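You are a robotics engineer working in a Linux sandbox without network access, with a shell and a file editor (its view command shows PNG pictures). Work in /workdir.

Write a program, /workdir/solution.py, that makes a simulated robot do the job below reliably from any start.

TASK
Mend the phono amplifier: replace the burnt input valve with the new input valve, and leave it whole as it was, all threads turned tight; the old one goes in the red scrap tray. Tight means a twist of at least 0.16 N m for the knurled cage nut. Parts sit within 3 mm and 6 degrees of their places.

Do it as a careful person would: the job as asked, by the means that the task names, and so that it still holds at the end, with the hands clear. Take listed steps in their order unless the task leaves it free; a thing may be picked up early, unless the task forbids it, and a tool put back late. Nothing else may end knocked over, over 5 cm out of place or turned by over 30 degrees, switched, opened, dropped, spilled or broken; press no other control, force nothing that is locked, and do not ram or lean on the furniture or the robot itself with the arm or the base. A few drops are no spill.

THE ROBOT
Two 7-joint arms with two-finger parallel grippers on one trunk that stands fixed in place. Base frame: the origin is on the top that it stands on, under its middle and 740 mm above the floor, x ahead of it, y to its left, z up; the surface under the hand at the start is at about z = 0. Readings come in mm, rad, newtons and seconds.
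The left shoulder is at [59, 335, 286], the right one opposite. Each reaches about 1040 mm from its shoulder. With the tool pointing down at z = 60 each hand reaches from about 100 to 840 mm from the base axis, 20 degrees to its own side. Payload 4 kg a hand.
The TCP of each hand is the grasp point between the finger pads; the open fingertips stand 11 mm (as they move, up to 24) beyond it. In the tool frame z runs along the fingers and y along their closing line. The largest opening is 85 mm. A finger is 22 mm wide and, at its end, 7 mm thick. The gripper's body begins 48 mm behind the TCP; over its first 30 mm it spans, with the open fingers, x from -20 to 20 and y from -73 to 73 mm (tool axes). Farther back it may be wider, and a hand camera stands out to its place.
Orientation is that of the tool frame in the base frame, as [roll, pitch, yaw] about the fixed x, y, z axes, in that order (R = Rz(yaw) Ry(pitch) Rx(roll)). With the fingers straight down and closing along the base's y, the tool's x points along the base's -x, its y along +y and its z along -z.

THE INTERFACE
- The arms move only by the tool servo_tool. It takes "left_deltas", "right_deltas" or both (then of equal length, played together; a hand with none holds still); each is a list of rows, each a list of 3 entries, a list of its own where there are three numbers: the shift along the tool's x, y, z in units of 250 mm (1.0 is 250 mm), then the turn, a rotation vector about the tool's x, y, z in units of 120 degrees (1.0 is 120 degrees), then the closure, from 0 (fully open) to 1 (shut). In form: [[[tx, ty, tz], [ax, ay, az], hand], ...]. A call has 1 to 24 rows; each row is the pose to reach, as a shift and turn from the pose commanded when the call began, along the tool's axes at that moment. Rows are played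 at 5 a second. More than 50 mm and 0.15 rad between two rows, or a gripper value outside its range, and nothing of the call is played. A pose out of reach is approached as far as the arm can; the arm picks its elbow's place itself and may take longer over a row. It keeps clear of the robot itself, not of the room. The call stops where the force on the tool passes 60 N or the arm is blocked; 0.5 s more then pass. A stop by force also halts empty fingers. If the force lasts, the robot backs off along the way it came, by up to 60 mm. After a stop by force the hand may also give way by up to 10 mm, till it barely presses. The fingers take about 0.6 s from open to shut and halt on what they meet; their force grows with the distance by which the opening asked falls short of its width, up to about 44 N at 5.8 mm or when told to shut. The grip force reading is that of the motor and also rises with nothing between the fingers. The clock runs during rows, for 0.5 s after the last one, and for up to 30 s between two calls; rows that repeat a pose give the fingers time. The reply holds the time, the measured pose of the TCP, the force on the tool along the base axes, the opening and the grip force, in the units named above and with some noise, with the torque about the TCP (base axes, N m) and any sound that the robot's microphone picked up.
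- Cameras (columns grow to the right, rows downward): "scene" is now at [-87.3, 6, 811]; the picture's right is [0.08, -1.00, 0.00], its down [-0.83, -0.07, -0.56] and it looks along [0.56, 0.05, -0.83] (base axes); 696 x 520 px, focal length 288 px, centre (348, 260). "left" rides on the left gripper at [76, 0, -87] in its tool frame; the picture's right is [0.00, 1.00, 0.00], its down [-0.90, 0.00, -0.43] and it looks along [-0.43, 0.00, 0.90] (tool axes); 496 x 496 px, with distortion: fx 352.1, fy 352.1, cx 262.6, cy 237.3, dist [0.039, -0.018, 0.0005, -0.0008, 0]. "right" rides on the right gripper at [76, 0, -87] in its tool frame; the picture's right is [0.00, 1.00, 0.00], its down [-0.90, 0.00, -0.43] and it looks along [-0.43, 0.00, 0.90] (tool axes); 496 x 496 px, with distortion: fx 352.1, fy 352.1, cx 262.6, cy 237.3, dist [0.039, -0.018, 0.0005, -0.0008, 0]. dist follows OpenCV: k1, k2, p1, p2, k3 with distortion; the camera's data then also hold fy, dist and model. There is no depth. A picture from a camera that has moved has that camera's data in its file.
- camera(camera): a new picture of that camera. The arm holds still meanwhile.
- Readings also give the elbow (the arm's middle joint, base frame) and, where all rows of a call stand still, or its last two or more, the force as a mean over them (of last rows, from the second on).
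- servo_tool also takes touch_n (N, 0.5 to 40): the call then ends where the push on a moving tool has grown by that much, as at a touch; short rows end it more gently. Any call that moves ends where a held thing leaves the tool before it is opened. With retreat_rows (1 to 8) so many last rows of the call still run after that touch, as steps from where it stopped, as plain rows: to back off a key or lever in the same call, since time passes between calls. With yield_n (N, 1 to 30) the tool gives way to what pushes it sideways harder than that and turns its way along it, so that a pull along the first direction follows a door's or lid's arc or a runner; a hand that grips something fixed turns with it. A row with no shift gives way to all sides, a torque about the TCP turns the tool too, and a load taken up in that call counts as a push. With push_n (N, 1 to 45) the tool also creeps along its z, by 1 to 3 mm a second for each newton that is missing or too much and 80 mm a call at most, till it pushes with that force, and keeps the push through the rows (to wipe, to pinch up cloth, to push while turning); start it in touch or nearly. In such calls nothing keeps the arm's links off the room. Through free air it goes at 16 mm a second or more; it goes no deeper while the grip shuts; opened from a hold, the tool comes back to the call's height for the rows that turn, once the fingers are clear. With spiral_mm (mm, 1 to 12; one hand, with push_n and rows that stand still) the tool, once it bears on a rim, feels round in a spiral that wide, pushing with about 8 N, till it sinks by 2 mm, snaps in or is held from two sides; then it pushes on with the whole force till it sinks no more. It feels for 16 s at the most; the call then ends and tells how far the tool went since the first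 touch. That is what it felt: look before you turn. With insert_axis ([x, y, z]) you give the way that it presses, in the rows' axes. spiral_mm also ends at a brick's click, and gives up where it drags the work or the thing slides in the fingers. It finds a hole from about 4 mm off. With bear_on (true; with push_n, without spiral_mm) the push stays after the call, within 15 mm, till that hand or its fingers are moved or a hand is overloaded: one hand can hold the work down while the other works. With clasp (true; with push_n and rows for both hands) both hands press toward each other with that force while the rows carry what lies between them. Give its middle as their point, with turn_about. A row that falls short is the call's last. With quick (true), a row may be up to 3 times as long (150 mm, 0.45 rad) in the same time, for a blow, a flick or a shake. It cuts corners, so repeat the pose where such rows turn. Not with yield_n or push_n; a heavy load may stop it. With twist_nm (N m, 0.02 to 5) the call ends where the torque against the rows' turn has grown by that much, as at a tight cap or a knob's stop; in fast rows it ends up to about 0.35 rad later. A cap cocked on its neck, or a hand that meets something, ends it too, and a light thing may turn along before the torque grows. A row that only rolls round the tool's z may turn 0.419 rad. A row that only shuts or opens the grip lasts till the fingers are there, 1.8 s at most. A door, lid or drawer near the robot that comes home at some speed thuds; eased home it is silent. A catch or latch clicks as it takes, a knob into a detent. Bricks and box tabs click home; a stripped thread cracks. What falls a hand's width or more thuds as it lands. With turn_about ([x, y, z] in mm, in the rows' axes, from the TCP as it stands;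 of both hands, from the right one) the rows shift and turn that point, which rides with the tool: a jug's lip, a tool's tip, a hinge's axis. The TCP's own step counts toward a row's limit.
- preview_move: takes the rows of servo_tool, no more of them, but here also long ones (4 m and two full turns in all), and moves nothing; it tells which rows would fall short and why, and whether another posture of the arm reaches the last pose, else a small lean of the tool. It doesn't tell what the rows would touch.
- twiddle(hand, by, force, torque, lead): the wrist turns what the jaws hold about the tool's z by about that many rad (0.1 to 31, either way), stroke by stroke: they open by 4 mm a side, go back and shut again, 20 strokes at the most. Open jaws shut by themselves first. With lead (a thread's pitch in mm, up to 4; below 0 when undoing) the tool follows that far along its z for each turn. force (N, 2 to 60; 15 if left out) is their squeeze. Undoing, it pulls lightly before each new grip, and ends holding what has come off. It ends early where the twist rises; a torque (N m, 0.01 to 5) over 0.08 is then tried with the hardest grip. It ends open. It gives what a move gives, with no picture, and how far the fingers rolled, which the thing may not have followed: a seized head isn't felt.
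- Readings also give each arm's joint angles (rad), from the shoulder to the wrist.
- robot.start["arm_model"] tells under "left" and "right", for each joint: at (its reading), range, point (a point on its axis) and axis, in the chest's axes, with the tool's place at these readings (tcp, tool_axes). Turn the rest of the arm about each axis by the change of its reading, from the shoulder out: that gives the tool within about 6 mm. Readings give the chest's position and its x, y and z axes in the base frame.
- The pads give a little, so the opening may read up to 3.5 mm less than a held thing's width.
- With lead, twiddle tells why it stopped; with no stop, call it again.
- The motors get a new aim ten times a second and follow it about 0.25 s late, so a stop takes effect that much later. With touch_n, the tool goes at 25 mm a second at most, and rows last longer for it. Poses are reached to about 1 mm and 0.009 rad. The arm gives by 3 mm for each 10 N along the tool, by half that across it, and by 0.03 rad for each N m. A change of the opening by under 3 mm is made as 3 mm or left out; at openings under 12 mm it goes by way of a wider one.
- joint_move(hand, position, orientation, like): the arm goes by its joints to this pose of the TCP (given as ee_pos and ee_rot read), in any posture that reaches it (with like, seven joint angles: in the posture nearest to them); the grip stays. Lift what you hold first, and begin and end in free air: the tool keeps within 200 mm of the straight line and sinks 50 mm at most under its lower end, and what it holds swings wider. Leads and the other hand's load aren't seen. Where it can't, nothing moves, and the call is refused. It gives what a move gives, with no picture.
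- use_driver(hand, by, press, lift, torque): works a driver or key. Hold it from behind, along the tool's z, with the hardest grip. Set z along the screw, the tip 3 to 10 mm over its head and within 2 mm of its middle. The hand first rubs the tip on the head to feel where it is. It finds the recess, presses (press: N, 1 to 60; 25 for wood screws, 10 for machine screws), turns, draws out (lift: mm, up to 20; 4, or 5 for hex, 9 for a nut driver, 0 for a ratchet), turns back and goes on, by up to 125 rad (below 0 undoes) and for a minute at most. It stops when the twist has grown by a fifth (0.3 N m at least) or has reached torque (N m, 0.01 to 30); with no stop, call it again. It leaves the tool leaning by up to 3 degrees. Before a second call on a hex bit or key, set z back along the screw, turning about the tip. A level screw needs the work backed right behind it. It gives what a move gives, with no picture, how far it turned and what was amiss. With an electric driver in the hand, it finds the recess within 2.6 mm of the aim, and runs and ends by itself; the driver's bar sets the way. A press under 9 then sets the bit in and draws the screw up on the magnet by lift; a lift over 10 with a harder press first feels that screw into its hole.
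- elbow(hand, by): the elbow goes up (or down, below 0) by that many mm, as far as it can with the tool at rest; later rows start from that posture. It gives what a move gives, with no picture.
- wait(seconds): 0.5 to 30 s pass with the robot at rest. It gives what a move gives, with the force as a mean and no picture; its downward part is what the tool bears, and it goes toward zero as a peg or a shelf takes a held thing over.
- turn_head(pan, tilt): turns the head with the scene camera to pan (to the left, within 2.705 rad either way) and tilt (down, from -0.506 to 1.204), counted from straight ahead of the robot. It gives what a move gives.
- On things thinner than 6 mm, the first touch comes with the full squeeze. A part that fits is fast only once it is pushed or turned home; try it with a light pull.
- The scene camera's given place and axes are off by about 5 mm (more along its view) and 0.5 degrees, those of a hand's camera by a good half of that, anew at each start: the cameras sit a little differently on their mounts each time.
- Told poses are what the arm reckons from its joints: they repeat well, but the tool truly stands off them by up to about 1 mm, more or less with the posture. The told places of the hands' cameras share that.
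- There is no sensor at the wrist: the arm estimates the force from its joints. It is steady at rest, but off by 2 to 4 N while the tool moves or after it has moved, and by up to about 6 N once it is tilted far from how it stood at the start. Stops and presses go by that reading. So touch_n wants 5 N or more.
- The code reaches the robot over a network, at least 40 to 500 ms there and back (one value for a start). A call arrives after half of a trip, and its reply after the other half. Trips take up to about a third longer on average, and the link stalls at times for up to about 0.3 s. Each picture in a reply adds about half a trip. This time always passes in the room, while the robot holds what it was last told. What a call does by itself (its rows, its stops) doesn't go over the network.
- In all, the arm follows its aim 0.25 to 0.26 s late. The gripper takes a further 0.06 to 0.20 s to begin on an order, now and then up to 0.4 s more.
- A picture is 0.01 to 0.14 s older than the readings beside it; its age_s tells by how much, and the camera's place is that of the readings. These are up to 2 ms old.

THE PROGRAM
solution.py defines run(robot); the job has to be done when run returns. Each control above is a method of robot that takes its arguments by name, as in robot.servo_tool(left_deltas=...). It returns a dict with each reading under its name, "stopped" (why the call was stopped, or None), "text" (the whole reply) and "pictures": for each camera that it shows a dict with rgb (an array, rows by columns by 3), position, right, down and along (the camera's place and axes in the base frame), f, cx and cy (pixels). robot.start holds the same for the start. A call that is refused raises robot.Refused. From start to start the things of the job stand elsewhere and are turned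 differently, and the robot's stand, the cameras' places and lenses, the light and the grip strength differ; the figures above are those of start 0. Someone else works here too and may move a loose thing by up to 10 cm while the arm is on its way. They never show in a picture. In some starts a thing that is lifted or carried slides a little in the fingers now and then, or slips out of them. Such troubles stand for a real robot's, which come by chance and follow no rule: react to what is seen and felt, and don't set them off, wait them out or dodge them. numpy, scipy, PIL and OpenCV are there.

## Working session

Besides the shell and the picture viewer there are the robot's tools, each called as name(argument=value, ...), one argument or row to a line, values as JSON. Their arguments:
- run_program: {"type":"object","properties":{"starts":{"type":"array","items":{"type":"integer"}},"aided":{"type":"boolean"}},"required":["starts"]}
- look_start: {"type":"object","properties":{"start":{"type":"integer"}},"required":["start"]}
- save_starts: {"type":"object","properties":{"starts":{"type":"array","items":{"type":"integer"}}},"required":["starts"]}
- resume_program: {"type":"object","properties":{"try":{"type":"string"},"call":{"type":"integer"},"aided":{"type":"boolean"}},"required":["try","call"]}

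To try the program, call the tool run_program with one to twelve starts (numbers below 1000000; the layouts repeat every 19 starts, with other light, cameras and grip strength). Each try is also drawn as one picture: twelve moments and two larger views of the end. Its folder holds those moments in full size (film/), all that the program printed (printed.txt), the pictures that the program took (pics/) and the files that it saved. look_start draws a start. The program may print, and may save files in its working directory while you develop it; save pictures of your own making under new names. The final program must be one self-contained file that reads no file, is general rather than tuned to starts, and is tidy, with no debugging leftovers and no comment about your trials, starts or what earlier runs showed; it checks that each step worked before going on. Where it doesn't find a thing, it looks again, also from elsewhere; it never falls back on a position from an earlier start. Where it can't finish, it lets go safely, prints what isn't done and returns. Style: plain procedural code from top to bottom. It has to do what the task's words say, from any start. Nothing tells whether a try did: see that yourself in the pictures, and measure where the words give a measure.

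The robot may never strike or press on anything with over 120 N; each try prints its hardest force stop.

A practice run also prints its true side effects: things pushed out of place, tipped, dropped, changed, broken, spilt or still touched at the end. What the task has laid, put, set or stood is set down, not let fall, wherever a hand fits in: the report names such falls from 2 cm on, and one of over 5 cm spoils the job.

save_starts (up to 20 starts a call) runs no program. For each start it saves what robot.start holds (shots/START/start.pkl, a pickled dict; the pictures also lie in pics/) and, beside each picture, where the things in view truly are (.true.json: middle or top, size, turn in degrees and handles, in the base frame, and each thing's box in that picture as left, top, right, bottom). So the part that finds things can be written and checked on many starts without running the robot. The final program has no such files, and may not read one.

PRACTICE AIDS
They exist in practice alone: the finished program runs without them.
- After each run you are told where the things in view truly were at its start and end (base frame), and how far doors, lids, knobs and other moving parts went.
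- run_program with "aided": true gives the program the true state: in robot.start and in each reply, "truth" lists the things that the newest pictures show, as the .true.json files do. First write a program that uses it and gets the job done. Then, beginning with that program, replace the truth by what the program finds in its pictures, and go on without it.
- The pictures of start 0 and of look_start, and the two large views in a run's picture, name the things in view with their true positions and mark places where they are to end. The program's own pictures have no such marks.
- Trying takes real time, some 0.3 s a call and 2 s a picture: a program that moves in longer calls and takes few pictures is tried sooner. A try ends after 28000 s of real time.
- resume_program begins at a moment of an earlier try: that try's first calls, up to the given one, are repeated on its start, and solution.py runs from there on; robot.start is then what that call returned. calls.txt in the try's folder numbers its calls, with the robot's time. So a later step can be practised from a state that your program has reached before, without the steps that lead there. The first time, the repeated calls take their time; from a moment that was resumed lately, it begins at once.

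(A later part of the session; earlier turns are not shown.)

```bash
cd /workdir; cat dev/p5_job.py
```

```text
def descend(hand, goal, beyond=0.0):
    """Goes down to a pose, slowly at the end, until it touches; returns how far above the pose it ended."""
    a, b = ends_of(hand, goal)
    over, near, under = (b + [0, 0, dz, 0, 0, 0] for dz in (a[2] - b[2], min(9.0, a[2] - b[2]), -beyond))
    follow(hand, between(a, over, 5) + between(over, near, 20) + between(near, under, 1.6), touch_n=6)
    return tool(hand)[2, 3] - goal[2, 3]


def ease_aside(name, hand, goal):
    """With a finger on something next to a low part, nudges the part away from that; returns the pose reached."""
    others, width = bodies((name,)), WIDTH[kind_of(name)] + 3
    points = hand_points(width)
    lead = sum(side * clearance(apply(goal, points[side * points[:, 1] > 0]), others) for side in (-1, 1))
    if abs(lead) < 2:
        return goal
    shift(hand, (0, 0, 2))
    set_jaws(hand, width)
    for step in np.sign(lead) * np.array([2, 5, 8, 11]):
        move(hand, at_height(goal @ frame(y=step), tool(hand)[2, 3] + 2), 2)
        if descend(hand, goal @ frame(y=step)) < 3:
            break
    return goal @ frame(y=step)


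def grasp(name, hand, grip):
    """Takes hold of a part where it is seen to be; returns the grip that came of it."""
    take_over(hand)
    state["asked"][hand], _ = opening_for(name, state["poses"][name] @ grip, obstacles((name,)))
    planned = state["poses"][name]
    travel(hand, planned @ grip @ frame(z=-HOVER))
    spot_part([look(hand)], name)
    pose = state["poses"][name]
    if name not in state["seated"] and (gap(pose, planned)[0] > 12 or gap(pose, planned)[1] > 0.3):
        raise Trouble(f"the {name} has moved")
    goal = pose @ grip
    a, over = ends_of(hand, goal @ frame(z=10 - HOVER))
    follow(hand, between(a, over, 20) + between(over, np.append(goal[:3, 3], over[3:]), 20), touch_n=9)
    low = name not in state["seated"] and (tilt_of(pose) or kind_of(name) == "nut")
    if low and 4 < tool(hand)[2, 3] - goal[2, 3] < 28:
        goal = ease_aside(name, hand, goal)
    if name not in state["seated"] and in_sight(name, tool(hand)):
        spot_part([look(hand)], name)
    in_hand = inverse(tool(hand)) @ (pose if tilt_of(pose) else state["poses"][name])
    strayed = np.linalg.norm(middle_of(name, state["poses"][name]) - middle_of(name, pose))
    if gap(tool(hand), goal)[0] > 4 or strayed > (12 if tilt_of(pose) else 5):
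        state["shunned"].append(goal)
        raise Trouble(f"the fingers didn't get round the {name}")
    set_jaws(hand, 0)
    if not is_holding(hand, name):
        lose(name, state["poses"][name], "isn't between the fingers")
    return inverse(frame(in_hand[0, 3], 0, in_hand[2, 3]) @ frame(*-inverse(grip)[:3, 3]) @ inverse(grip))


def stroke(hand, turn, **options):
    """Grips the nut, turns it (anticlockwise above 0), lets go and turns back, following the thread."""
    count = int(abs(turn) / 0.41) + 1
    rolls = [frame(yaw=-turn * i / count) for i in range(count + 1)]
    shut, opened = WIDTH["nut"] - 6.5, WIDTH["nut"] + 9
    steps = rolls + [rolls[-1]] + rolls[-2::-1] + [frame(z=-turn * PITCH / (2 * np.pi))]
    return play(hand, steps, [shut] * (count + 1) + [opened] * (count + 2), **options)


def nut_grip(name, hand, roll):
    """The grip on a seated nut that leaves the wrist at this angle."""
    heading = bearing_of(hand, seat(name) @ FLIP) + np.pi + roll
    return frame(z=GRIP_HEIGHT["nut"], yaw=heading - unframe(seat(name))[3]) @ FLIP


def amp_hand(name):
    """The hand that reaches a part's seat best."""
    return max(state["hands"], key=lambda hand: 0.3 * (hand == state["hand"]) + max(
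        reach_merit(hand, seat(name) @ grip) for grip in top_grips(kind_of(name))))


def unscrew(name, hand):
    """Turns the gripped nut until it comes off its thread, and draws it gently off the stud."""
    while state["turns"][name] > 2.9 * STROKE:
        state["turns"][name] -= STROKE
        if stroke(hand, STROKE)["stopped"]:
            raise Trouble(f"the {name} doesn't turn")
    if state["turns"][name]:
        state["turns"][name] = 0.0
        if not any("come off" in call("twiddle", hand=hand, by=-20, lead=-PITCH, force=30)["text"] for _ in range(2)):
            raise Trouble(f"the {name} doesn't come off")
        state["asked"][hand] = 0
    if shift(hand, (0, 0, 7), 1.5, touch_n=10)["stopped"] and is_holding(hand, name):
        state["turns"][name] = STROKE
        raise Trouble(f"the {name} is still on its thread")


def pick(name, choice):
    """Takes a part up with the chosen hand and grip, the first bit slowly."""
    if choice is None:
        raise Trouble(f"no hand can get at the {name}")
    hand, grip = choice[0], grasp(name, *choice)
    if name in state["seated"] and kind_of(name) == "nut":
        unscrew(name, hand)
    a, b = ends_of(hand, raised(tool(hand), 15 if name in state["seated"] and kind_of(name) != "nut" else 5))
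    if name not in state["seated"]:
        note_bare(name)
    state["held"] = {"name": name, "grip": grip}
    state["seated"].discard(name)
    state["poses"].pop(name)
    state["spots"].pop(name, None)
    follow(hand, between(a, b, 2.5) + between(b, b + [0, 0, 20, 0, 0, 0], 10))
    check_load()


def pick_from_above(name, onward=lambda hand, grip: 1.0):
    if name in state["seated"] and kind_of(name) == "nut":
        pick(name, (amp_hand(name), nut_grip(name, amp_hand(name), -STROKE / 2)))
    else:
        pick(name, choose_grip(name, top_grips(kind_of(name)), onward))


def straight_grip(name):
    """A grip on a lying part that leaves the camera a steep view of it; off its middle or aslant where room is short."""
    choice = None
    for offset, roll, room in ((0, 0, 2), (7, 0, 1), (14, 0, 0), (0, 0.3, 0), (7, 0.3, 0), (14, 0.3, -1), (0, 0, -3)):
        grips = [frame(yaw=side * roll) @ side_grip(kind_of(name), heading, lean, LYING, end * offset) @ frame(z=-16 * roll)
                 for heading in (np.pi, 0) for lean in (0, 0.3, 0.55) for end in (-1, 1) for side in (-1, 1)]
        choice = choice or choose_grip(name, grips, lambda _, grip: max(-grip[2, 0], 0.3) - abs(grip[2, 2]) / 2, room)
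    return choice


def slanted_grips(kind, tilt):
    """Grips on a fallen part that still lean little enough when it is a quarter turn nearer to upright."""
    if tilt == UPSIDE_DOWN:
        return [side_grip(kind, heading, 0.9, tilt) for heading in np.arange(12) * np.pi / 6]
    return [side_grip(kind, np.pi, lean) for lean in (0.8, 0.9)]


def grip_on_fallen(name):
    """A grip that can stand a part up or, where there is no room for that, one that can bring it into the open."""
    kind, tilt = kind_of(name), tilt_of(state["poses"][name])
    choice = choose_grip(name, slanted_grips(kind, tilt), least_room=3) if tilt else None
    if kind != "nut":
        return choice or straight_grip(name)
    for lean, offset, room in ((0, 0, 2), (0, 6, 1), (0.3, 7, -1)):
        choice = choice or choose_grip(name, [side_grip(kind, heading, side * lean, tilt, side * offset) for side in (-1, 1)
                                              for heading in np.arange(24) * np.pi / 12], least_room=room)
    return choice


def release(pose):
    """Lets go of the held part, notes where it is left and backs the hand off."""
    hand, name = state["hand"], state["held"]["name"]
    set_jaws(hand, opening_for(name, tool(hand), obstacles())[0])
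    state["held"], state["poses"][name] = None, pose
    move(hand, tool(hand) @ frame(z=-HOVER), 15)


def set_down(pose, leeway=4.0):
    """Carries the held part to a pose on a level surface and leaves it there."""
    hand, held = state["hand"], state["held"]
    travel(hand, raised(pose @ held["grip"], 25))
    view = check_load()
    if ground_under(pose[:3, 3]) == TRAY_FLOOR and measure([view], "tray", state["poses"]["tray"])[1] < 0.4:
        raise Trouble("the tray isn't where it was")
    short = descend(hand, pose @ held["grip"], 8)
    check_grip()
    if short > leeway + min(2 * state["attempt"], 6):
        state["shunned"].append(pose)
        raise Trouble(f"the {held['name']} didn't come down on its place")
    shift(hand, (0, 0, 1.0))
    release(pose)


def fetches_after(name, tilt):
    """Lists of (hand, grip) pairs to take the held part up again from a tilt, the best list first."""
    kind, grip = kind_of(name), state["held"]["grip"]
    if tilt:
        return [[(hand, other) for hand in state["hands"]]
                for other in (slanted_grips(kind, tilt)[0], side_grip(kind, np.pi, 0, tilt))]
    if kind == "valve" or (kind in ROUND and grip[2, 2] > -0.98):
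        return [[(amp_hand(name), other) for other in top_grips(kind)[::6]]]
    return [[(state["hand"], grip)]]


def put_aside():
    """Puts the held part on the board, as nearly upright as its grip allows, where it can be taken again."""
    hand, name, grip = state["hand"], state["held"]["name"], state["held"]["grip"]
    kind = kind_of(name)
    if grip[2, 2] < -0.45:
        set_places_aside()
    for tilt in TILTS[kind]:
        rest = resting(kind, tilt) @ frame(yaw=-np.arctan2(-grip[1, 2], -grip[0, 2]) if tilt else 0)
        settle = inverse(rest) @ resting(kind, tilt_of(rest))
        for fetches in fetches_after(name, tilt_of(rest)):
            pose = choose_spot(name, hand, grip, rest, [(other, settle @ next_grip) for other, next_grip in fetches])
            if pose is not None:
                set_down(pose)
                state["poses"][name] = pose @ settle
                spot_part([look(hand)], name)
                return
    raise Trouble(f"there is no room for the {name}")


def is_ready(name):
    """Whether a part stands so that it can be taken from above."""
    if tilt_of(state["poses"][name]):
        return False
    return kind_of(name) != "nut" or name in state["seated"] or bool(choose_grip(name, top_grips("nut"), least_room=0))


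def stand_up(name):
    """Sees to it that a part stands ready, turning it over on the board as often as that takes."""
    for turns in range(6):
        if state["held"]:
            put_aside()
        if is_ready(name):
            return
        if turns > 1:
            state["shunned"].append(state["poses"][name])
        pick(name, grip_on_fallen(name))
    raise Trouble(f"the {name} can't be stood up")


def remove(name):
    """Takes a part off the amplifier, or from where it fell, and puts it on a place of its own."""
    if not state["held"] and (name in state["seated"] or name not in state["spots"]):
        if is_ready(name):
            pick_from_above(name)
        else:
            pick(name, grip_on_fallen(name))
    if state["held"]:
        put_aside()


def clear_off(name):
    """Takes a nut off the amplifier; one that has fallen on the chassis waits until the cage is out of the way."""
    lowest = seat("cage")[2, 3] if "cage" in state["seated"] else CHASSIS_TOP
    if state["held"] or (name in state["poses"] and middle_of(name, state["poses"][name])[2] > lowest):
        remove(name)


def is_hemmed_in(name):
    """Whether the cage may be what keeps a fallen nut from being seen or taken."""
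    if name in state["poses"] and name not in state["seated"]:
        return ground_under(middle_of(name, state["poses"][name])) == CHASSIS_TOP
    return name in state["lost"]


def in_tray(name):
    return name in state["poses"] and ground_under(middle_of(name, state["poses"][name])) == TRAY_FLOOR


def scrap(name):
    """Lays a valve in the tray, leaning as far as the grip allows so that it settles on its side."""
    if in_tray(name):
        return
    if not state["held"]:
        pick(name, straight_grip(name) if tilt_of(state["poses"][name]) else choose_grip(name, top_grips("valve")))
    hand, grip, options = state["hand"], state["held"]["grip"], []
    for yaw in np.arange(0, 2 * np.pi, np.pi / 12):
        for lean, height in ((np.pi / 2, 10.3), (0.75, 4.1), (0.55, 3.1)):
            for spin in np.arctan2(grip[0, 1], grip[1, 1]) + np.array([0, np.pi]):
                level = at_height(state["poses"]["tray"], TRAY_FLOOR) @ frame(yaw=yaw)
                pose = level @ frame(-26, 0, height, pitch=lean) @ frame(z=HEIGHT["valve"], yaw=spin)
                if (pose @ grip)[2, 2] < -0.6 and reach_merit(hand, pose @ grip) > 0:
                    options.append((reach_merit(hand, pose @ grip) + lean + 0.2 * abs(np.cos(yaw)), (pose, level)))
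    choice = best_option(options, lambda option: clearance(apply(option[0] @ grip, hand_points(36)), obstacles()) / 11)
    if choice is None:
        raise Trouble("the tray is out of reach")
    set_down(choice[0], 9.0)
    state["poses"][name] = choice[1] @ frame(yaw=np.pi) @ resting("valve", LYING)
    spot_part(view_of(at_height(choice[1], TRAY_FLOOR)[:3, 3], 190), name, 40.0)
    if not in_tray(name):
        raise Trouble(f"the {name} isn't in the tray")


def seatings(name, hand, grip):
    """(merit, turn) for the ways in which a part so held goes on its seat; best is the way it sat."""
    kind = kind_of(name)
    headings = [place_of(nut_grip(name, hand, STROKE / 2))[3]] if kind == "nut" else [0, np.pi]
    turns = [wrap(heading - place_of(grip)[3]) for heading in headings]
    turns = [turn if kind in ROUND else np.pi * round(turn / np.pi) for turn in turns]
    return [(reach_merit(hand, seat(name) @ frame(yaw=turn) @ grip)
             * (1 if abs(turn) < 0.1 or kind in ("nut", "valve") else 0.05), turn) for turn in turns]


def line_up(name, heights):
    """Brings the held part over its seat, looking at both from each height; returns the tool's pose for the seat."""
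    hand, held = state["hand"], state["held"]
    turn = frame(yaw=max(seatings(name, hand, held["grip"]))[1])
    travel(hand, raised(seat(name) @ turn @ held["grip"], heights[0]))
    for height in heights:
        if height != heights[0] and descend(hand, raised(seat(name) @ turn @ held["grip"], height)) > 3:
            raise Trouble(f"the {name} met something on the way to its seat")
        view = check_load()
        if not track_amp([view], 1.5) and height == heights[0]:
            raise Trouble("the amplifier isn't where it was")
        if kind_of(name) == "valve" and height == heights[0]:
            pose, quality = measure([view], "socket", state["poses"]["amp"], 1.5)
            if quality < CLEAR:
                raise Trouble("the socket isn't free")
            place_amp(pose)
    return seat(name) @ turn @ held["grip"]


def push_until_snap(hand, home, forces):
    """Pushes straight down, harder each time, toward the height at which the work would be home."""
    for force in forces:
        if not state["snapped"]:
            a, b = ends_of(hand, at_height(tool(hand), home - 0.3 * force - 2))
            push = force - max(reading(hand, "force")[2] - 3, 0)
            follow(hand, between(a, b, 1.2), touch_n=float(np.clip(push, 8, 40)))


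def plug_in(name, goal):
    """Pushes the held valve into its socket, trying a little to each side if its pins bear on the rim."""
    hand = state["hand"]
    for x, y in ((0, 0), (-1.5, 0), (1.5, 0), (0, -1.2), (0, 1.2)):
        if x or y:
            shift(hand, (0, 0, 16), 5)
            descend(hand, goal @ frame(x, y))
        push_until_snap(hand, goal[2, 3], (20, 32, 44)[:1 + state["attempt"]])
        if state["snapped"]:
            return
    raise Trouble(f"the {name} doesn't snap in")


def press_down(name):
    """Presses a part home with the fingertips, as it would slide between the pads."""
    hand, top = state["hand"], tool(state["hand"]).copy()
    top[:3, 3] = seat(name)[:3, 3] - tip_reach(10) * top[:3, 2]
    set_jaws(hand, 10)
    descend(hand, top, 3)
    for force in (20, 32, 45):
        if not state["snapped"]:
            play(hand, [EYE] * 7, push_n=force)
    move(hand, raised(top, 40), 10)
    set_jaws(hand, WIDTH[kind_of(name)] + 16)


def screw_on(name):
    """Starts the held nut on its stud, runs it down and turns it tight."""
    hand = state["hand"]
    stroke(hand, -STROKE, push_n=6)
    state["held"], state["turns"][name] = None, STROKE
    state["seated"].add(name)
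    track_amp([look(hand)], 1.5)
    move(hand, raised(seat(name) @ nut_grip(name, hand, STROKE / 2), (THREAD - STROKE) * PITCH / (2 * np.pi)))
    while state["turns"][name] < THREAD - 2 * STROKE:
        if stroke(hand, -STROKE, twist_nm=0.3)["stopped"]:
            break
        state["turns"][name] += STROKE
    for _ in range(5):
        text = call("twiddle", hand=hand, by=20, lead=PITCH, force=15, torque=0.24)["text"]
        if "rose to the torque" in text:
            state["asked"][hand] = WIDTH["nut"] + 12
            move(hand, raised(tool(hand), HOVER), 15)
            return
    raise Trouble(f"the {name} doesn't get tight")


def refit(name):
    kind = kind_of(name)
    if not state["held"] or state["held"]["grip"][2, 2] > -0.9 or state["attempt"] % 2 == 0:
        stand_up(name)
        pick_from_above(name, lambda hand, grip: max(seatings(name, hand, grip))[0])
    hand = state["hand"]
    goal = line_up(name, APPROACH[kind])
    state["snapped"] = False
    short = descend(hand, goal, 3)
    for width in (2.5, 4):
        if short > FIRST_TOUCH[kind]:
            play(hand, [EYE] * 2, push_n=8, spiral_mm=width)
            short = tool(hand)[2, 3] - goal[2, 3]
    check_grip()
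    if short > FIRST_TOUCH[kind] + 2:
        raise Trouble(f"the {name} doesn't go down on its seat")
    if kind == "valve":
        plug_in(name, goal)
    if kind == "nut":
        screw_on(name)
    else:
        state["seated"].add(name)
        release(seat(name))
    if kind == "shield" and not state["snapped"]:
        press_down(name)
        if not state["snapped"]:
            raise Trouble(f"the {name} doesn't snap on")
    spot_part([look(hand)], name)
    height = state["poses"][name][2, 3] - seat(name)[2, 3]
    if height > 2.5 or (kind in ("cage", "bar") and state["attempt"] < 2 and (height + short) / 2 > 0.9):
        raise Trouble(f"the {name} sits too high")


def get_bearings():
    """Finds the board, the amplifier and the tray, and sets both hands' cameras by the amplifier."""
    overview(*((0.0, 1.0), (0.3, 0.9), (-0.3, 0.9), (0.0, 0.8))[state["attempt"] % 4])
    distance = {hand: gap(frame(*SHOULDER[hand]), state["poses"]["tray"])[0] for hand in HANDS}
    for hand in sorted(HANDS, key=lambda hand: -abs(distance[hand] - 520)):
        if hand not in state["hands"]:
            calibrate(hand)
    if not state["hands"]:
        raise Trouble("no hand can get at the amplifier")


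def recover(name):
    """Gets the working hand clear, has a fresh look at the bench and puts back large parts that have been moved."""
    hand = state["hand"]
    if not state["held"]:
        set_jaws(hand, min(max(reading(hand, "width") + 10 * (reading(hand, "gripper_force") > 8), 15), FULL_WIDTH))
    if tool(hand)[2, 3] < 200:
        shift(hand, (0, 0, 40), 8)
    if state["held"]:
        check_load()
    if name in state["lost"]:
        return
    views = survey()
    if state["held"] and state["held"]["name"] != name:
        put_aside()
    for other in COVERS:
        if other == name or other in state["seated"] or state["held"]:
            continue
        if other in state["poses"] and measure(views, other, state["poses"][other])[1] < CLEAR:
            forget(other, state["poses"][other])
        if locate(other) and state["attempt"] % 3 == 2:
            remove(other)


def let_go():
    """Leaves whatever is still held on the bench and takes both hands out of the way."""
    def lower_and_open():
        descend(state["hand"], at_height(tool(state["hand"]), 30))
        release(held_pose())

    for action in (put_aside, put_aside, lower_and_open, lambda: retire("left"), lambda: retire("right")):
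        try:
            if state["held"] or action not in (put_aside, lower_and_open):
                action()
        except (Trouble, state["robot"].Refused) as trouble:
            print(trouble)


def run(robot):
    state.clear()
    state.update({"robot": robot, "reading": {}, "tool": {}, "asked": {hand: FULL_WIDTH for hand in HANDS},
                  "mount": {camera: EYE for camera in HANDS + ("scene",)}, "board tint": {}, "skins": {},
                  "hands": [], "hand": "left", "held": None, "snapped": False, "attempt": 0,
                  "surroundings": [box(EYE, (-900, 1200), (-900, 900), (0, 300))],
                  "poses": {}, "spots": {}, "shunned": [], "lost": {"new valve": None},
                  "seated": set(SEATS) - {"new valve"}, "turns": {nut: THREAD for nut in NUTS}})
    note_readings(robot.start)
    undoing = [("undo", clear_off, name) for name in NUTS]
    clearing = [("clear away", clear_off, name) for name in NUTS]
    opening = [("put aside", remove, name) for name in COVERS]
    closing = [("fit", refit, name) for name in (NUTS + COVERS)[::-1]]
    steps = [("find", None, "amplifier"), ("stand up", stand_up, "new valve"), *undoing, *opening, *clearing,
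             ("scrap", scrap, "burnt valve"), ("fit", refit, "new valve"), *closing]
    reopening = [*undoing, opening[0], *clearing, *closing[2:]]
    while steps and state["attempt"] < 8:
        _, action, name = steps[0]
        if action is refit and name in NUTS and state["attempt"] > 2 and reopening and is_hemmed_in(name):
            steps, reopening, state["attempt"] = reopening, [], 1
            continue
        try:
            if action is None:
                get_bearings()
            else:
                if state["attempt"]:
                    recover(name)
                if not locate(name) and action is not clear_off:
                    raise Trouble(f"the {name} isn't to be seen")
                action(name)
            steps, state["attempt"] = steps[1:], 0
        except (Trouble, robot.Refused) as trouble:
            print(f"Trying again: {trouble}")
            state["attempt"] += 1
    let_go()
    print("Not done: " + ", ".join(f"{verb} the {name}" for verb, _, name in steps) if steps else "The job is done.")
```

```bash
cd /workdir; cat dev/p4_world.py
```

```text
HOVER = 55.0
MAP_CELL = 2.0
# The share of its edges that shows a part to be there; a nut's bright sides mirror the ground and show fewer.
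CLEAR, FAINT = 0.5, 0.38


def bodies(without=()):
    """The boxes of everything known to be on the bench."""
    return [shape for name, pose in state["poses"].items() if name not in without
            for shape in placed(pose, SHAPES[kind_of(name)])]


def obstacles(without=()):
    return bodies(without) + state["surroundings"] + TRUNK


def hand_points(width):
    width = round(width)
    if width not in state["skins"]:
        state["skins"][width] = skin(gripper_boxes(width) + CAMERA_AND_WRIST)
    return state["skins"][width]


def load_boxes(hand):
    """The boxes of the part that a hand holds, in its tool frame."""
    held = state["held"]
    return placed(inverse(held["grip"]), SHAPES[kind_of(held["name"])]) if held and hand == state["hand"] else []


def best_option(options, room_of):
    """Of (merit, option) pairs, the option with the most merit plus room; room counts from 0 up to 1."""
    top, chosen = -np.inf, None
    for merit, option in sorted(options, key=lambda pair: -pair[0]):
        if merit + 1 <= top:
            break
        room = room_of(option)
        if room >= 0 and merit + min(room, 1) > top:
            top, chosen = merit + min(room, 1), option
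    return chosen


def clear_way(hand, a, b):
    """The lowest row of places from over a to over b that keeps the hand and its load clear of everything."""
    points, boxes = hand_points(max(reading(hand, "width"), state["asked"][hand])), obstacles()
    if load_boxes(hand):
        points = np.vstack([points, skin(load_boxes(hand))])
    direct, ways = [a] + between(a, b, 30), []
    for height in [0, *np.arange(max(a[2], b[2]), 440, 20)]:
        way = [np.array([*p[:2], max(p[2], within_reach(hand, pose_at(p), height)), *p[3:]]) for p in direct]
        ways.append((min(clearance(apply(pose_at(p), points), boxes) for p in way), way))
        if ways[-1][0] > 30:
            break
    enough = min(30 if len(direct) > 4 else 15, max(room for room, _ in ways) - 2)
    return next(way for room, way in ways if room > enough)


def travel(hand, goal):
    """Goes to a pose: up, across in short swings of the joints, and down."""
    if abs(reading(hand, "joint angles")[2]) > 0.8:
        high = at_height(tool(hand), within_reach(hand, tool(hand), max(tool(hand)[2, 3], 330)))
        move(hand, high, 30)
        swing(hand, high)
    a, b = ends_of(hand, goal)
    way = clear_way(hand, a, b)
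    count = int(max(np.linalg.norm((b - a)[:3]) / 150, abs(b[3] - a[3]) / 1.6, np.linalg.norm((b - a)[4:]) / 0.5)) + 1
    legs = [(move, pose_at(way[0]))] * int(way[0][2] > a[2] + 1)
    legs += [(swing if len(way) > 4 else move, pose_at(way[round(i * (len(way) - 1) / count)])) for i in range(1, count + 1)]
    for go, pose in legs + [(move, goal)]:
        stopped = go(hand, pose)["stopped"]
        if load_boxes(hand):
            check_grip()
        distance, angle = gap(tool(hand), pose)
        if stopped or max(distance / 6, angle / 0.05) > (1 if pose is goal else 4):
            raise Trouble(f"the {hand} hand didn't get where it was sent ({stopped})")


def rest_pose(hand):
    side = 1 if hand == "left" else -1
    return frame(290, 590 * side, 400, np.pi + 0.84 * side) @ FLIP


def retire(hand):
    if gap(tool(hand), rest_pose(hand))[0] > 30:
        travel(hand, rest_pose(hand))


def take_over(hand):
    """Makes a hand the working one and gets the other out of its way."""
    retire(HANDS[1 - HANDS.index(hand)])
    state["hand"] = hand


def look(camera):
    picture = call("camera", camera=camera)["pictures"][camera]
    if camera == "scene":
        return make_view(camera, picture, 0)
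    view = make_view(camera, picture, reading(camera, "width"))
    state["tool"][camera] = view["told"] @ inverse(CAMERA_MOUNT)
    return {**view, "load": placed(tool(camera), load_boxes(camera))}


def viewpoint(hand, target, distance, roll=0.0):
    """A reachable pose that shows a place from about that distance, near a wrist angle; None if there is none."""
    home = bearing_of(hand, frame(*target) @ FLIP) + np.pi
    options = []
    for lean in np.arange(0, 0.8, 0.1):
        for turn in (0, -0.4, 0.4, -0.8, 0.8):
            pose = frame(*target, home, lean) @ frame(yaw=roll + turn) @ frame(76 - 0.27 * distance, 0, distance - 87)
            if ease(hand, pose @ FLIP) > 0.1:
                options.append((min(ease(hand, pose @ FLIP), 0.4) - lean - abs(turn) / 2, pose @ FLIP))
    boxes = obstacles()
    return best_option(options, lambda pose: (clearance(apply(pose, hand_points(85)), boxes) - 15) / 15)


def look_from(hand, target, distance, roll=0.0):
    """A list with one view of the target, or an empty one if the hand can't get there."""
    pose = viewpoint(hand, target, distance, roll)
    if pose is None:
        return []
    take_over(hand)
    if not state["held"]:
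        state["asked"][hand] = FULL_WIDTH
    travel(hand, pose)
    return [look(hand)]


def edges_seen(view, name, pose, boxes):
    edges = outline(name, apply(inverse(pose), camera_pose(view)[:3, 3]))
    return edges[visible(view, apply(pose, edges[:, :3]), boxes, 6.0)]


def measure(views, name, guess, leeway=4.0, height_leeway=0.3, lean_leeway=1e-6):
    """A thing's pose near a guess, and the share of its edges that were found."""
    kind = kind_of(name)
    boxes = bodies(() if kind in ("amp", "socket") else (name,))
    pivot = frame(*apply(guess, (0, 0, -HEIGHT[kind] if kind in SLENDER else 0)))

    def moved(values):
        return pivot @ frame(*values) @ inverse(pivot) @ guess

    items = [(view, edges_seen(view, name, guess, boxes), lambda p, view=view: inverse(camera_pose(view)) @ moved(p))
             for view in views]
    if sum(len(edges) for _, edges, _ in items) < 25:
        return guess, 0.0
    turn_leeway = 1e-6 if kind in ROUND + ("socket",) and tilt_of(guess) != LYING else leeway / 80
    reaches = [r for r in (14, 10, 6, 4) if r <= 2.5 * max(leeway, height_leeway, 60 * lean_leeway)] + [3, 2, 1.5, 1.5]
    values, quality = fit(items, (leeway, leeway, height_leeway, turn_leeway, lean_leeway, lean_leeway), reaches)
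    return moved(values), quality


def place_amp(pose):
    state["poses"]["amp"] = at_height(pose, 0)
    for name in state["seated"]:
        state["poses"][name] = seat(name)


def seat(name):
    return state["poses"]["amp"] @ SEATS[name]


def track_amp(views, leeway=3.0):
    pose, quality = measure(views, "amp", state["poses"]["amp"], leeway)
    if quality > 0.55:
        place_amp(pose)
    return quality > 0.55


def note_board_tint(views):
    tints = [flatten(view, at_height(state["board"], BOARD_TOP), BOARD_HALF, 5, bodies()) for view in views]
    state["board tint"][views[0]["camera"]] = np.median(np.vstack([tint[shown] for tint, shown in tints]), axis=0)


def place_board(pose):
    """Notes the board, turned so that its y axis points to the robot's side, where tall things may stand."""
    state["board"] = at_height(pose, 0) @ frame(yaw=np.pi * (pose[:2, 1] @ pose[:2, 3] > 0))
    state["surroundings"] = placed(state["board"], SURROUNDINGS)


def find_on_board(views, name, cell, least):
    """Searches the whole board for the amplifier or the tray."""
    yaws = np.radians(np.arange(0, 360 if name == "amp" else 180, 3))
    score, pose = search(views, PATTERNS[name], state["board"], (420, 240), cell, yaws)[0]
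    if score < least:
        raise Trouble(f"the {name} isn't to be seen")
    return pose


def overview(pan, tilt):
    """Finds the board, the tray and the amplifier roughly with the head's camera."""
    for hand in HANDS:
        retire(hand)
    call("turn_head", pan=pan, tilt=tilt)
    view, region = look("scene"), frame(450)
    tint, shown = flatten(view, at_height(region, BOARD_TOP), (300, 300), 5)
    state["board tint"]["scene"] = np.median(tint[shown], axis=0)
    score, board = search([view], PATTERNS["board"], region, (450, 600), 5, np.radians(np.arange(0, 180, 1.5)))[0]
    if score < 0.12:
        raise Trouble("the work board isn't to be seen")
    place_board(board)
    note_board_tint([view])
    state["poses"]["tray"] = find_on_board([view], "tray", 4, 0.4)
    place_amp(find_on_board([view], "amp", 4, 0.4))


def calibrate(hand):
    """Works out how a hand's camera truly sits, from views of the closed amplifier from several sides."""
    centre = apply(state["poses"]["amp"], (0, 15, 110))
    views = look_from(hand, centre, 290)
    if not views:
        return
    note_board_tint(views)
    place_amp(find_on_board(views, "amp", 3, 0.4))
    for stop in (None, (-60, -1.9), (-75, 0.0), (75, 0.0), (60, 1.9)):
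        views += look_from(hand, apply(state["poses"]["amp"], (stop[0], 10, 120)), 200, stop[1]) if stop else []
        for reaches in ((16, 12, 8, 5, 3), (3, 2, 1.5, 1.5)):
            amp, mount, items = state["poses"]["amp"], state["mount"][hand], []
            for view in views:
                for name in ["amp", "cage"] + NUTS:
                    def pose_of(p, view=view, name=name):
                        play_on_studs = frame(p[9], p[10]) if name == "cage" else EYE
                        return (inverse(view["told"] @ mount @ frame(*p[:6])) @ amp @ frame(p[6], p[7], 0, p[8])
                                @ SEATS.get(name, EYE) @ play_on_studs)
                    items.append((view, edges_seen(view, name, state["poses"][name], bodies()), pose_of))
            values, quality = fit(items, (3, 3, 4, 0.005, 0.005, 0.005, 8, 8, 0.06, 0.5, 0.5), reaches)
            state["mount"][hand] = mount @ frame(*values[:6])
            place_amp(amp @ frame(values[6], values[7], 0, values[8]))
    if quality < 0.6:
        state["mount"][hand] = EYE
        raise Trouble(f"the {hand} camera's views of the amplifier don't agree")
    if len(views) > 2:
        state["hands"].append(hand)


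def hands_by_preference():
    if state["held"]:
        return [state["hand"]]
    return sorted(state["hands"], key=lambda hand: hand != state["hand"])


def view_of(target, distance, roll=0.0):
    for hand in hands_by_preference():
        views = look_from(hand, target, distance, roll)
        if views:
            return views
    return []


def survey(roll=0.0):
    """Looks the whole board over from above and notes what stands where; returns the views."""
    targets = [apply(state["board"], (u, -25, BOARD_TOP)) for u in (-260, -85, 85, 260)]
    if np.linalg.norm(targets[0] - tool(state["hand"])[:3, 3]) > np.linalg.norm(targets[-1] - tool(state["hand"])[:3, 3]):
        targets.reverse()
    views = [view for target in targets for view in view_of(target, 380, roll)]
    if not views:
        raise Trouble("no hand can look at the board")
    if not track_amp(views):
        place_amp(find_on_board(views, "amp", 3, 0.4))
        if not track_amp(views, 8.0):
            raise Trouble("the amplifier's outline isn't clear")
    score, tray = search(views, PATTERNS["tray"], state["board"], (420, 240), 3, np.radians(np.arange(0, 180, 3)))[0]
    if score > 0.7:
        state["poses"]["tray"] = at_height(measure(views, "tray", tray)[0], 0)
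    place_board(measure(views, "board", measure(views, "board", state["board"], 15.0)[0])[0])
    if "bare" not in state:
        blocks = search(views, PATTERNS["block"], state["board"], BOARD_HALF, 1.5, [0.0], bodies(), 8)
        state["poses"].update({f"{i} block": pose for i, (score, pose) in enumerate(blocks) if score > 0.55})
    bare = False
    for view in views:
        tint, shown = flatten(view, at_height(state["board"], BOARD_TOP), BOARD_HALF, MAP_CELL, bodies())
        bare = bare | (shown & (sum(shade(view, tint, colour) for colour in ("grey", "green", "red")) < 0.45))
    state["bare"] = bare
    return views


def note_bare(name):
    """Notes that the board is free where a loose part is being taken from."""
    y, x = np.indices(state["bare"].shape).reshape(2, -1) * MAP_CELL
    cells = apply(state["board"], np.column_stack([x - BOARD_HALF[0], y - BOARD_HALF[1], np.full(x.size, BOARD_TOP)]))
    pose = state["poses"][name]
    state["bare"] |= hidden(cells, raised(pose, 5000)[:3, 3], placed(pose, SHAPES[kind_of(name)]), 15.0).reshape(
        state["bare"].shape)


def ground_under(point):
    """The height of the surface at a place."""
    for pose, half, height in ((state["poses"]["tray"], (62, 42), TRAY_FLOOR),
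                               (state["poses"]["amp"] @ frame(y=28), (105, 75), CHASSIS_TOP),
                               (state["board"], np.add(BOARD_HALF, 4), BOARD_TOP)):
        if np.all(np.abs(apply(inverse(pose), point[:3])[:2]) < half):
            return height
    return 0.0


def grounds_near(point, reach):
    return {ground_under(point[:3] + [dx, dy, 0]) for dx in (-reach, 0, reach) for dy in (-reach, 0, reach)}


def unrolled(view, middle, radius):
    """The picture's tint redrawn on the near side of a cylinder round the x axis of middle, in columns of 0.5 mm."""
    eye = apply(inverse(middle), camera_pose(view)[:3, 3])
    x, angle = np.meshgrid(np.arange(-90, 91) / 2, np.arctan2(eye[1], eye[2]) + np.linspace(-0.9, 0.9, 25))
    points = np.column_stack([x.ravel(), radius * np.sin(angle.ravel()), radius * np.cos(angle.ravel())])
    pixels = to_pixels(view, apply(inverse(camera_pose(view)) @ middle, points))
    return sample(view["tint"], pixels.reshape(*x.shape, 2))


def align_valve(views, middle):
    """Centres a frame on a lying valve by its two pale discs, x toward its pins; None if it is no such valve."""
    light = np.vstack([unrolled(view, middle, 9.15)[..., 2] for view in views])
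    ridges = np.clip(light - (np.roll(light, 3, 1) + np.roll(light, -3, 1)) / 2, -0.15, 0.15).mean(axis=0)
    pairs = ridges[47:87] + ridges[94:134]
    middle, lead = middle @ frame((pairs.argmax() - 19.5) / 2), 0.0
    for view in views:
        # The dome's end is grey and full of cross lines, while the pins make stripes along the axis.
        tint = unrolled(view, middle, 6.0)
        along, across = (np.clip(np.abs(cv2.Sobel(tint[..., 2], -1, dx, 1 - dx)) / 0.6, 0, 1) for dx in (1, 0))
        for weight, cue, near, far in ((1.7, along, 10, 18), (0.9, shade(view, tint, "grey"), 13, 20),
                                       (1.4, along - across, 22, 30)):
            lead += weight * (cue - cue[:, ::-1])[:, 90 - 2 * far:90 - 2 * near].mean() / len(views)
    if pairs.max() < 0.05 or abs(lead) < 0.25:
        return None
    return middle @ frame(yaw=np.pi * (lead < 0)) @ frame(-0.8)


def middle_of(name, pose):
    return apply(pose, (0, 0, -HEIGHT[kind_of(name)] / 2))


def is_apart(name, pose):
    """Whether a part's middle, at this pose, lies outside all other known things."""
    return clearance(middle_of(name, pose)[None], bodies((name,))) > 1


def best_match(views, name, guesses, least=None):
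    """The pose that fits a part's edges best, from several guesses of which the first is favoured; None if none fits."""
< truncated lines 336-345 >
...pose; for a nut also with its other face foremost."""
    poses = [pose] + [pose @ frame(z=-HEIGHT[kind], roll=np.pi)] * (kind == "nut")
    return [frame(x, y) @ guess for x, y in ((0, 0), (6, 0), (-6, 0), (0, 6), (0, -6)) for guess in poses]


def match_lying(views, name, centre, reach):
    """The pose of a round part that lies near a place; None if there is none."""
    kind, boxes, matches = kind_of(name), bodies((name,)), []
    for ground in grounds_near(centre, reach):
        layers = lying_pattern(name, ground)
        _, rough = search(views, layers, frame(*centre[:2]), (reach + 38, reach + 38), 1.0,
                          np.radians(np.arange(0, 360, 5)), boxes)[0]
        score, middle = search(views, layers, rough, (44, 24), 0.5, np.radians(np.arange(-6, 7, 1.5)), boxes)[0]
        if name == "new valve":
            middle = align_valve(views, at_height(middle, layers[0][0]))
        if score > 0.55 and middle is not None and ground_under(middle[:3, 3]) == ground:
            matches.append((score, at_height(middle, ground) @ resting(kind, LYING)))
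    _, pose = max([match for match in matches if is_apart(name, match[1])], key=lambda match: match[0], default=(0, None))
    if pose is None or name == "new valve":
        return pose
    refined, quality = measure(views, name, measure(views, name, pose, 3.0)[0], 1.5)
    return refined if quality > CLEAR else pose


def match_standing(views, name, centre, heading):
    """The pose of a part that stands near a place, a nut perhaps on its rim; None if there is none."""
    kind, guesses = kind_of(name), []
    reach = 40 + SHAPES[kind][0][1][0]
    yaws = np.zeros(1) if kind in ROUND else np.radians(np.arange(-90, 90, 2))
    for ground in grounds_near(centre, 20):
        _, pose = search(views, top_pattern(kind, ground), frame(*centre[:2], 0, heading), (reach, reach), 1.5, yaws,
                         bodies((name,)))[0]
        if ground_under(pose[:3, 3]) == ground:
            guesses += around(kind, at_height(pose, ground) @ resting(kind))
            guesses += [at_height(pose, ground) @ frame(yaw=turn) @ resting(kind, LYING)
                        for turn in np.arange(0, 2 * np.pi, 0.25) if kind == "nut"]
    return best_match(views, name, guesses)


def match_seated(views, name):
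    """The pose of a part that sits on its seat, perhaps too high, leaning or caught on the studs; None if it doesn't."""
    guesses, matches = [(frame(z=height), 0.6, 2, 1e-6) for height in (0, 3, 6)], []
    if kind_of(name) in SLENDER:
        guesses += [(frame(z=1), 0.6, 0.5, 0.04)]
    if name in ("cage", "bar"):
        guesses += [(frame(z=height, pitch=tip), 3, 2, 0.01) for height, tip in ((13, 0), (7, -0.075), (7, 0.075))]
    for offset, *leeways in guesses:
        pose, quality = measure(views, name, seat(name) @ offset, *leeways)
        matches.append((quality - 0.02 * abs(pose - seat(name))[2, 3] - 2 * leeways[2], quality, pose))
    _, quality, pose = max(matches, key=lambda match: match[0])
    return pose if quality > CLEAR else None


def likely_places(views, name, last):
    """Places on the board, beside it or on the chassis that look like a part, the likeliest first."""
    kind, found, places = kind_of(name), [], []
    yaws = np.radians(np.arange(0, 360, 10) if kind == "valve" else np.arange(0, 180, 6))
    for ground in (BOARD_TOP, CHASSIS_TOP):
        patterns = [(top_pattern(kind, ground), yaws[:1] if kind in ROUND else yaws)] * (last is not None)
        for layers, turns in patterns + [(lying_pattern(name, ground), yaws)] * (kind in SLENDER):
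            for score, pose in search(views, layers, state["board"], (430, 230), 2, turns, bodies(), 10):
                free = clearance(at_height(pose, ground + 8)[None, :3, 3], bodies()) > 2
                if score > 0.2 and free and (ground == BOARD_TOP or ground_under(pose[:3, 3]) == ground):
                    far = 0 if last is None else min(np.linalg.norm((pose - last)[:2, 3]) / 1000, 0.25)
                    found.append((score - far - 0.15 * (ground == CHASSIS_TOP), at_height(pose, layers[0][0])[:3, 3]))
    for _, place in sorted(found, key=lambda pair: -pair[0]):
        if all(np.linalg.norm((place - other)[:2]) > 25 for other in places):
            places.append(place)
    return places[:3 + state["attempt"] // 2]


def close_views(place, roll):
    """Views of a place from several sides, until two of them show it unhidden."""
    views, ring = [], circle(*place, 8.0)[:, :3]
    for turn in (-0.9, 0.9, -2.0, 2.0):
        if sum(visible(view, ring, bodies()).mean() > 0.7 for view in views) < 2:
            views += view_of(place, 210, roll + turn)
    return views


def perches():
    """Poses in which a nut may come to rest up high: on a can, on the cage, or leaning on a stud."""
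    steps = range(-16, 17, 8)
    tops = [state["poses"]["amp"] @ frame(can + x, 76 + y, 92.6) for can in (-70, 70) for x in steps for y in steps]
    if "cage" in state["poses"]:
        tops += [state["poses"]["cage"] @ frame(x, y) for x in range(-96, 97, 8) for y in range(-24, 25, 8)]
    leaning = [seat(nut) @ frame(yaw=turn) @ frame(-off, 0, -2, pitch=-0.85) @ frame(z=HEIGHT["nut"] / 2)
               for nut in NUTS for turn in np.arange(16) * np.pi / 8 for off in (4, 8)]
    return [top @ resting("nut", tilt) for top in tops for tilt in (0, UPSIDE_DOWN)] + leaning


def find_part(name):
    """Searches the bench for a part that isn't where it was, from other sides too if need be."""
    kind, last = kind_of(name), state["lost"][name]
    heading = 0.0 if last is None or tilt_of(last) else unframe(last)[3]
    was_on_amp = last is not None and np.linalg.norm((last - seat(name))[:2, 3]) < 40
    for roll in (0.0, 1.2, -1.2):
        views, pose = survey(roll), None
        if was_on_amp and match_seated(view_of(seat(name)[:3, 3], 170, roll), name) is not None:
            state["seated"].add(name)
            return seat(name)
        if kind == "nut":
            pose = best_match(views, name, perches(), 0.6)
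        for place in likely_places(views, name, last):
            if pose is None:
                views = close_views(place, roll)
                pose = match_standing(views, name, place, heading) if views and last is not None else None
            if pose is None and views and kind in SLENDER:
                pose = match_lying(views, name, place, 25)
        if pose is not None:
            return pose
    return None


def locate(name):
    """Searches for a part if it is lost; tells whether its place is known."""
    pose = find_part(name) if name in state["lost"] else None
    if pose is not None:
        state["poses"][name] = pose
        del state["lost"][name]
    return name not in state["lost"]


def forget(name, pose):
    """Notes that a part has to be searched for, and where it was last."""
    state["lost"][name] = pose
    state["seated"].discard(name)
    state["poses"].pop(name, None)
    state["spots"].pop(name, None)


def lose(name, pose, reason):
    forget(name, pose)
    raise Trouble(f"the {name} {reason}")


def spot_part(views, name, reach=10.0):
    """Checks and refines a part's pose in views from close by."""
    known = state["poses"][name]
    if tilt_of(known) and kind_of(name) in SLENDER:
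        pose = match_lying(views, name, middle_of(name, known), reach)
    elif name in state["seated"] and track_amp(views):
        pose = match_seated(views, name)
    else:
        pose = best_match(views, name, around(kind_of(name), known))
    if pose is None:
        lose(name, known, "isn't where it was")
    state["poses"][name] = pose


def is_holding(hand, name):
    sizes = (WIDTH["nut"], HEIGHT["nut"]) if kind_of(name) == "nut" else (WIDTH[kind_of(name)],)
    return min(abs(reading(hand, "width") - size) for size in sizes) < 3.5 and reading(hand, "gripper_force") > 8


def held_pose():
    return tool(state["hand"]) @ inverse(state["held"]["grip"])


def check_grip():
    name, pose = state["held"]["name"], held_pose()
    if not is_holding(state["hand"], name):
        state["held"] = None
        lose(name, pose, "has left the fingers")


def check_load():
    """Measures how the held part sits in the fingers; returns the view."""
    hand, held = state["hand"], state["held"]
    view, kind, pads = look(hand), kind_of(held["name"]), frame(z=15)
    check_grip()
    to_camera, fits = inverse(camera_pose(view)) @ tool(hand) @ pads, [(CLEAR - 0.1, held["grip"])]
    slides = [frame(x, 0, z, pitch=tip) for x in (-5, 0, 5) for z in (-8, 0, 6, 12) for tip in (-0.15, 0, 0.15)]
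    # A valve held aslant shows too few edges for more than a small correction.
    for slide in [None] + slides * int(kind != "valve" or held["grip"][2, 2] < -0.9):
        part = (EYE if slide is None else slide) @ inverse(pads) @ inverse(held["grip"])
        edges = edges_seen({**view, "load": []}, held["name"], tool(hand) @ pads @ part, [])
        travel_leeway, tip_leeway, reaches = (1, 0.005, (4, 3)) if slide is None else (2, 0.04, (8, 6, 4, 3))
        spread = (travel_leeway, 0.3, travel_leeway, 1e-6 if kind in ROUND else 0.01, tip_leeway, 0.004)
        values, quality = fit([(view, edges, lambda p: to_camera @ frame(*p) @ part)], spread, reaches + (2, 1.5, 1.5))
        distance, angle = gap(pads @ frame(*values) @ part, inverse(held["grip"]))
        fits.append((quality - 0.05 * (slide is not None) - 0.006 * distance - 0.8 * angle,
                     inverse(pads @ frame(*values) @ part)))
        if slide is None and quality > 0.65:
            break
    held["grip"] = max(fits, key=lambda match: match[0])[1]
    return view


def reach_merit(hand, pose):
    return min(ease(hand, pose), ease(hand, pose @ frame(z=-HOVER)))


def room_at(pose, width, boxes):
    """The least room round the hand on the last stretch to a pose."""
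    return min(clearance(apply(pose @ frame(z=-back), hand_points(width)), boxes) for back in (0, 25, HOVER))


def opening_for(name, pose, others):
    """The widest useful opening that leaves room round the fingers at a pose, and that room."""
    options = []
    for extra in (16, 10, 6):
        width = WIDTH[kind_of(name)] + extra
        options.append((width, room_at(pose, width, others)))
        if options[-1][1] > 3:
            break
    return max(options, key=lambda option: option[1] + option[0] / 10)


def in_sight(name, pose):
    """Whether the hand's camera has a free view of a part's top from this tool pose."""
    top = raised(state["poses"][name], 5)[None, :3, 3]
    return not hidden(top, (pose @ CAMERA_MOUNT)[:3, 3], bodies((name,)), 2.0)[0]


def choose_grip(name, grips, onward=lambda hand, grip: 1.0, least_room=-3.0):
    """The hand and grip that suit a part's place best, and its next place by the onward merit; None if none does."""
    pose, others, options = state["poses"][name], obstacles((name,)), []
    if kind_of(name) == "nut" and ground_under(pose[:3, 3]) == 0:
        others = others + [box(state["board"], (-360, 360), (-160, 160), (0, BOARD_TOP))]
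    for hand in state["hands"]:
        for grip in grips:
            merit = reach_merit(hand, pose @ grip)
            merit = min(merit, onward(hand, grip)) if merit > 0 else merit
            if merit > 0:
                sight = 0.5 * in_sight(name, pose @ grip) + in_sight(name, pose @ grip @ frame(z=-HOVER))
                misses = sum(np.all(np.less(gap(pose @ grip, other), (12, 0.2))) for other in state["shunned"])
                options.append((merit + sight - misses + 0.4 * (hand == state["hand"]), (hand, grip)))
    return best_option(options, lambda option: (opening_for(name, pose @ option[1], others)[1] - least_room) / 12)


def choose_spot(name, hand, grip, rest, fetches):
    """A bare place on the board for a part, from which one of the (hand, grip) pairs can fetch it again.

    Returns the part's pose there, or None; rest is its pose over the ground."""
    kind = kind_of(name)
    if (rest @ grip)[2, 2] > -0.45 or apply(rest @ grip, hand_points(WIDTH[kind] + 16))[:, 2].min() < -2:
        return None
    body = skin(placed(rest, SHAPES[kind]))
    # A valve lies only till it is stood up, so it may use room that is kept for the other parts.
    kept = [spot for other, spot in state["spots"].items() if other != name and not (kind == "valve" and tilt_of(rest))]
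    saved, fetching = ([shape for spot in kept for shape in spot[key]] for key in ("body", "hand"))
    present, things = obstacles((name,)), bodies((name,)) + saved
    column = np.vstack([body * [1, 1, 0] + [0, 0, height] for height in (8, HEIGHT["cage"], 110)])
    grid = np.array([(u, v) for u in range(-340, 341, 20) for v in range(-140, 141, 14)], float)
    free, options = ndimage.distance_transform_edt(np.pad(state["bare"][1:-1, 1:-1], 1)) * MAP_CELL, []
    for yaw in np.arange(0, 2 * np.pi, np.pi / (6 if kind in ROUND and not tilt_of(rest) else 12)):
        cells = np.round((grid[:, None] + apply(frame(yaw=yaw), body)[:, :2] + BOARD_HALF) / MAP_CELL).astype(int)
        cells = np.clip(cells, 0, np.array(free.shape[::-1]) - 1)
        margins = free[cells[..., 1], cells[..., 0]].min(axis=1)
        for (u, v), margin in zip(grid[margins > 8], margins[margins > 8]):
            pose = state["board"] @ frame(u, v, BOARD_TOP, yaw) @ rest
            merit = reach_merit(hand, pose @ grip)
            if merit > 0.05 and all(gap(pose, other)[0] > 40 for other in state["shunned"]):
                next_hand, next_grip = max(fetches, key=lambda fetch: ease(fetch[0], pose @ fetch[1]))
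                merit = min(merit, reach_merit(next_hand, pose @ next_grip), 0.8)
                if merit > 0.05:
                    options.append((merit + min(margin, 30) / 60 - gap(pose, seat(name))[0] / 500,
                                    (pose, pose @ next_grip)))

    def room_of(option):
        level = option[0] @ inverse(rest)
        room = min(clearance(apply(level, column), things), clearance(apply(level, body), things + fetching)) - 8
        for T, boxes in ((option[0] @ grip, present), (option[1], present + saved)):
            if room >= 0:
                room = min(room, room_at(T, WIDTH[kind] + 16, boxes) - 6)
        return room / 5

    choice = best_option(options, room_of)
    if choice is None:
        return None
    state["spots"][name] = {"body": placed(choice[0], SHAPES[kind]),
                            "hand": placed(choice[1], gripper_boxes(WIDTH[kind] + 16) + CAMERA_AND_WRIST)}
    return choice[0]


def set_places_aside():
    """Keeps room on the board for the large parts before the small ones are put down."""
    for name in ("cage", "bar", "shield"):
        if name in state["seated"] and name not in state["spots"]:
            choice = choose_grip(name, top_grips(name)[::12 if name == "shield" else 1], least_room=-50)
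            if choice:
                choose_spot(name, *choice, resting(name), [choice])
```

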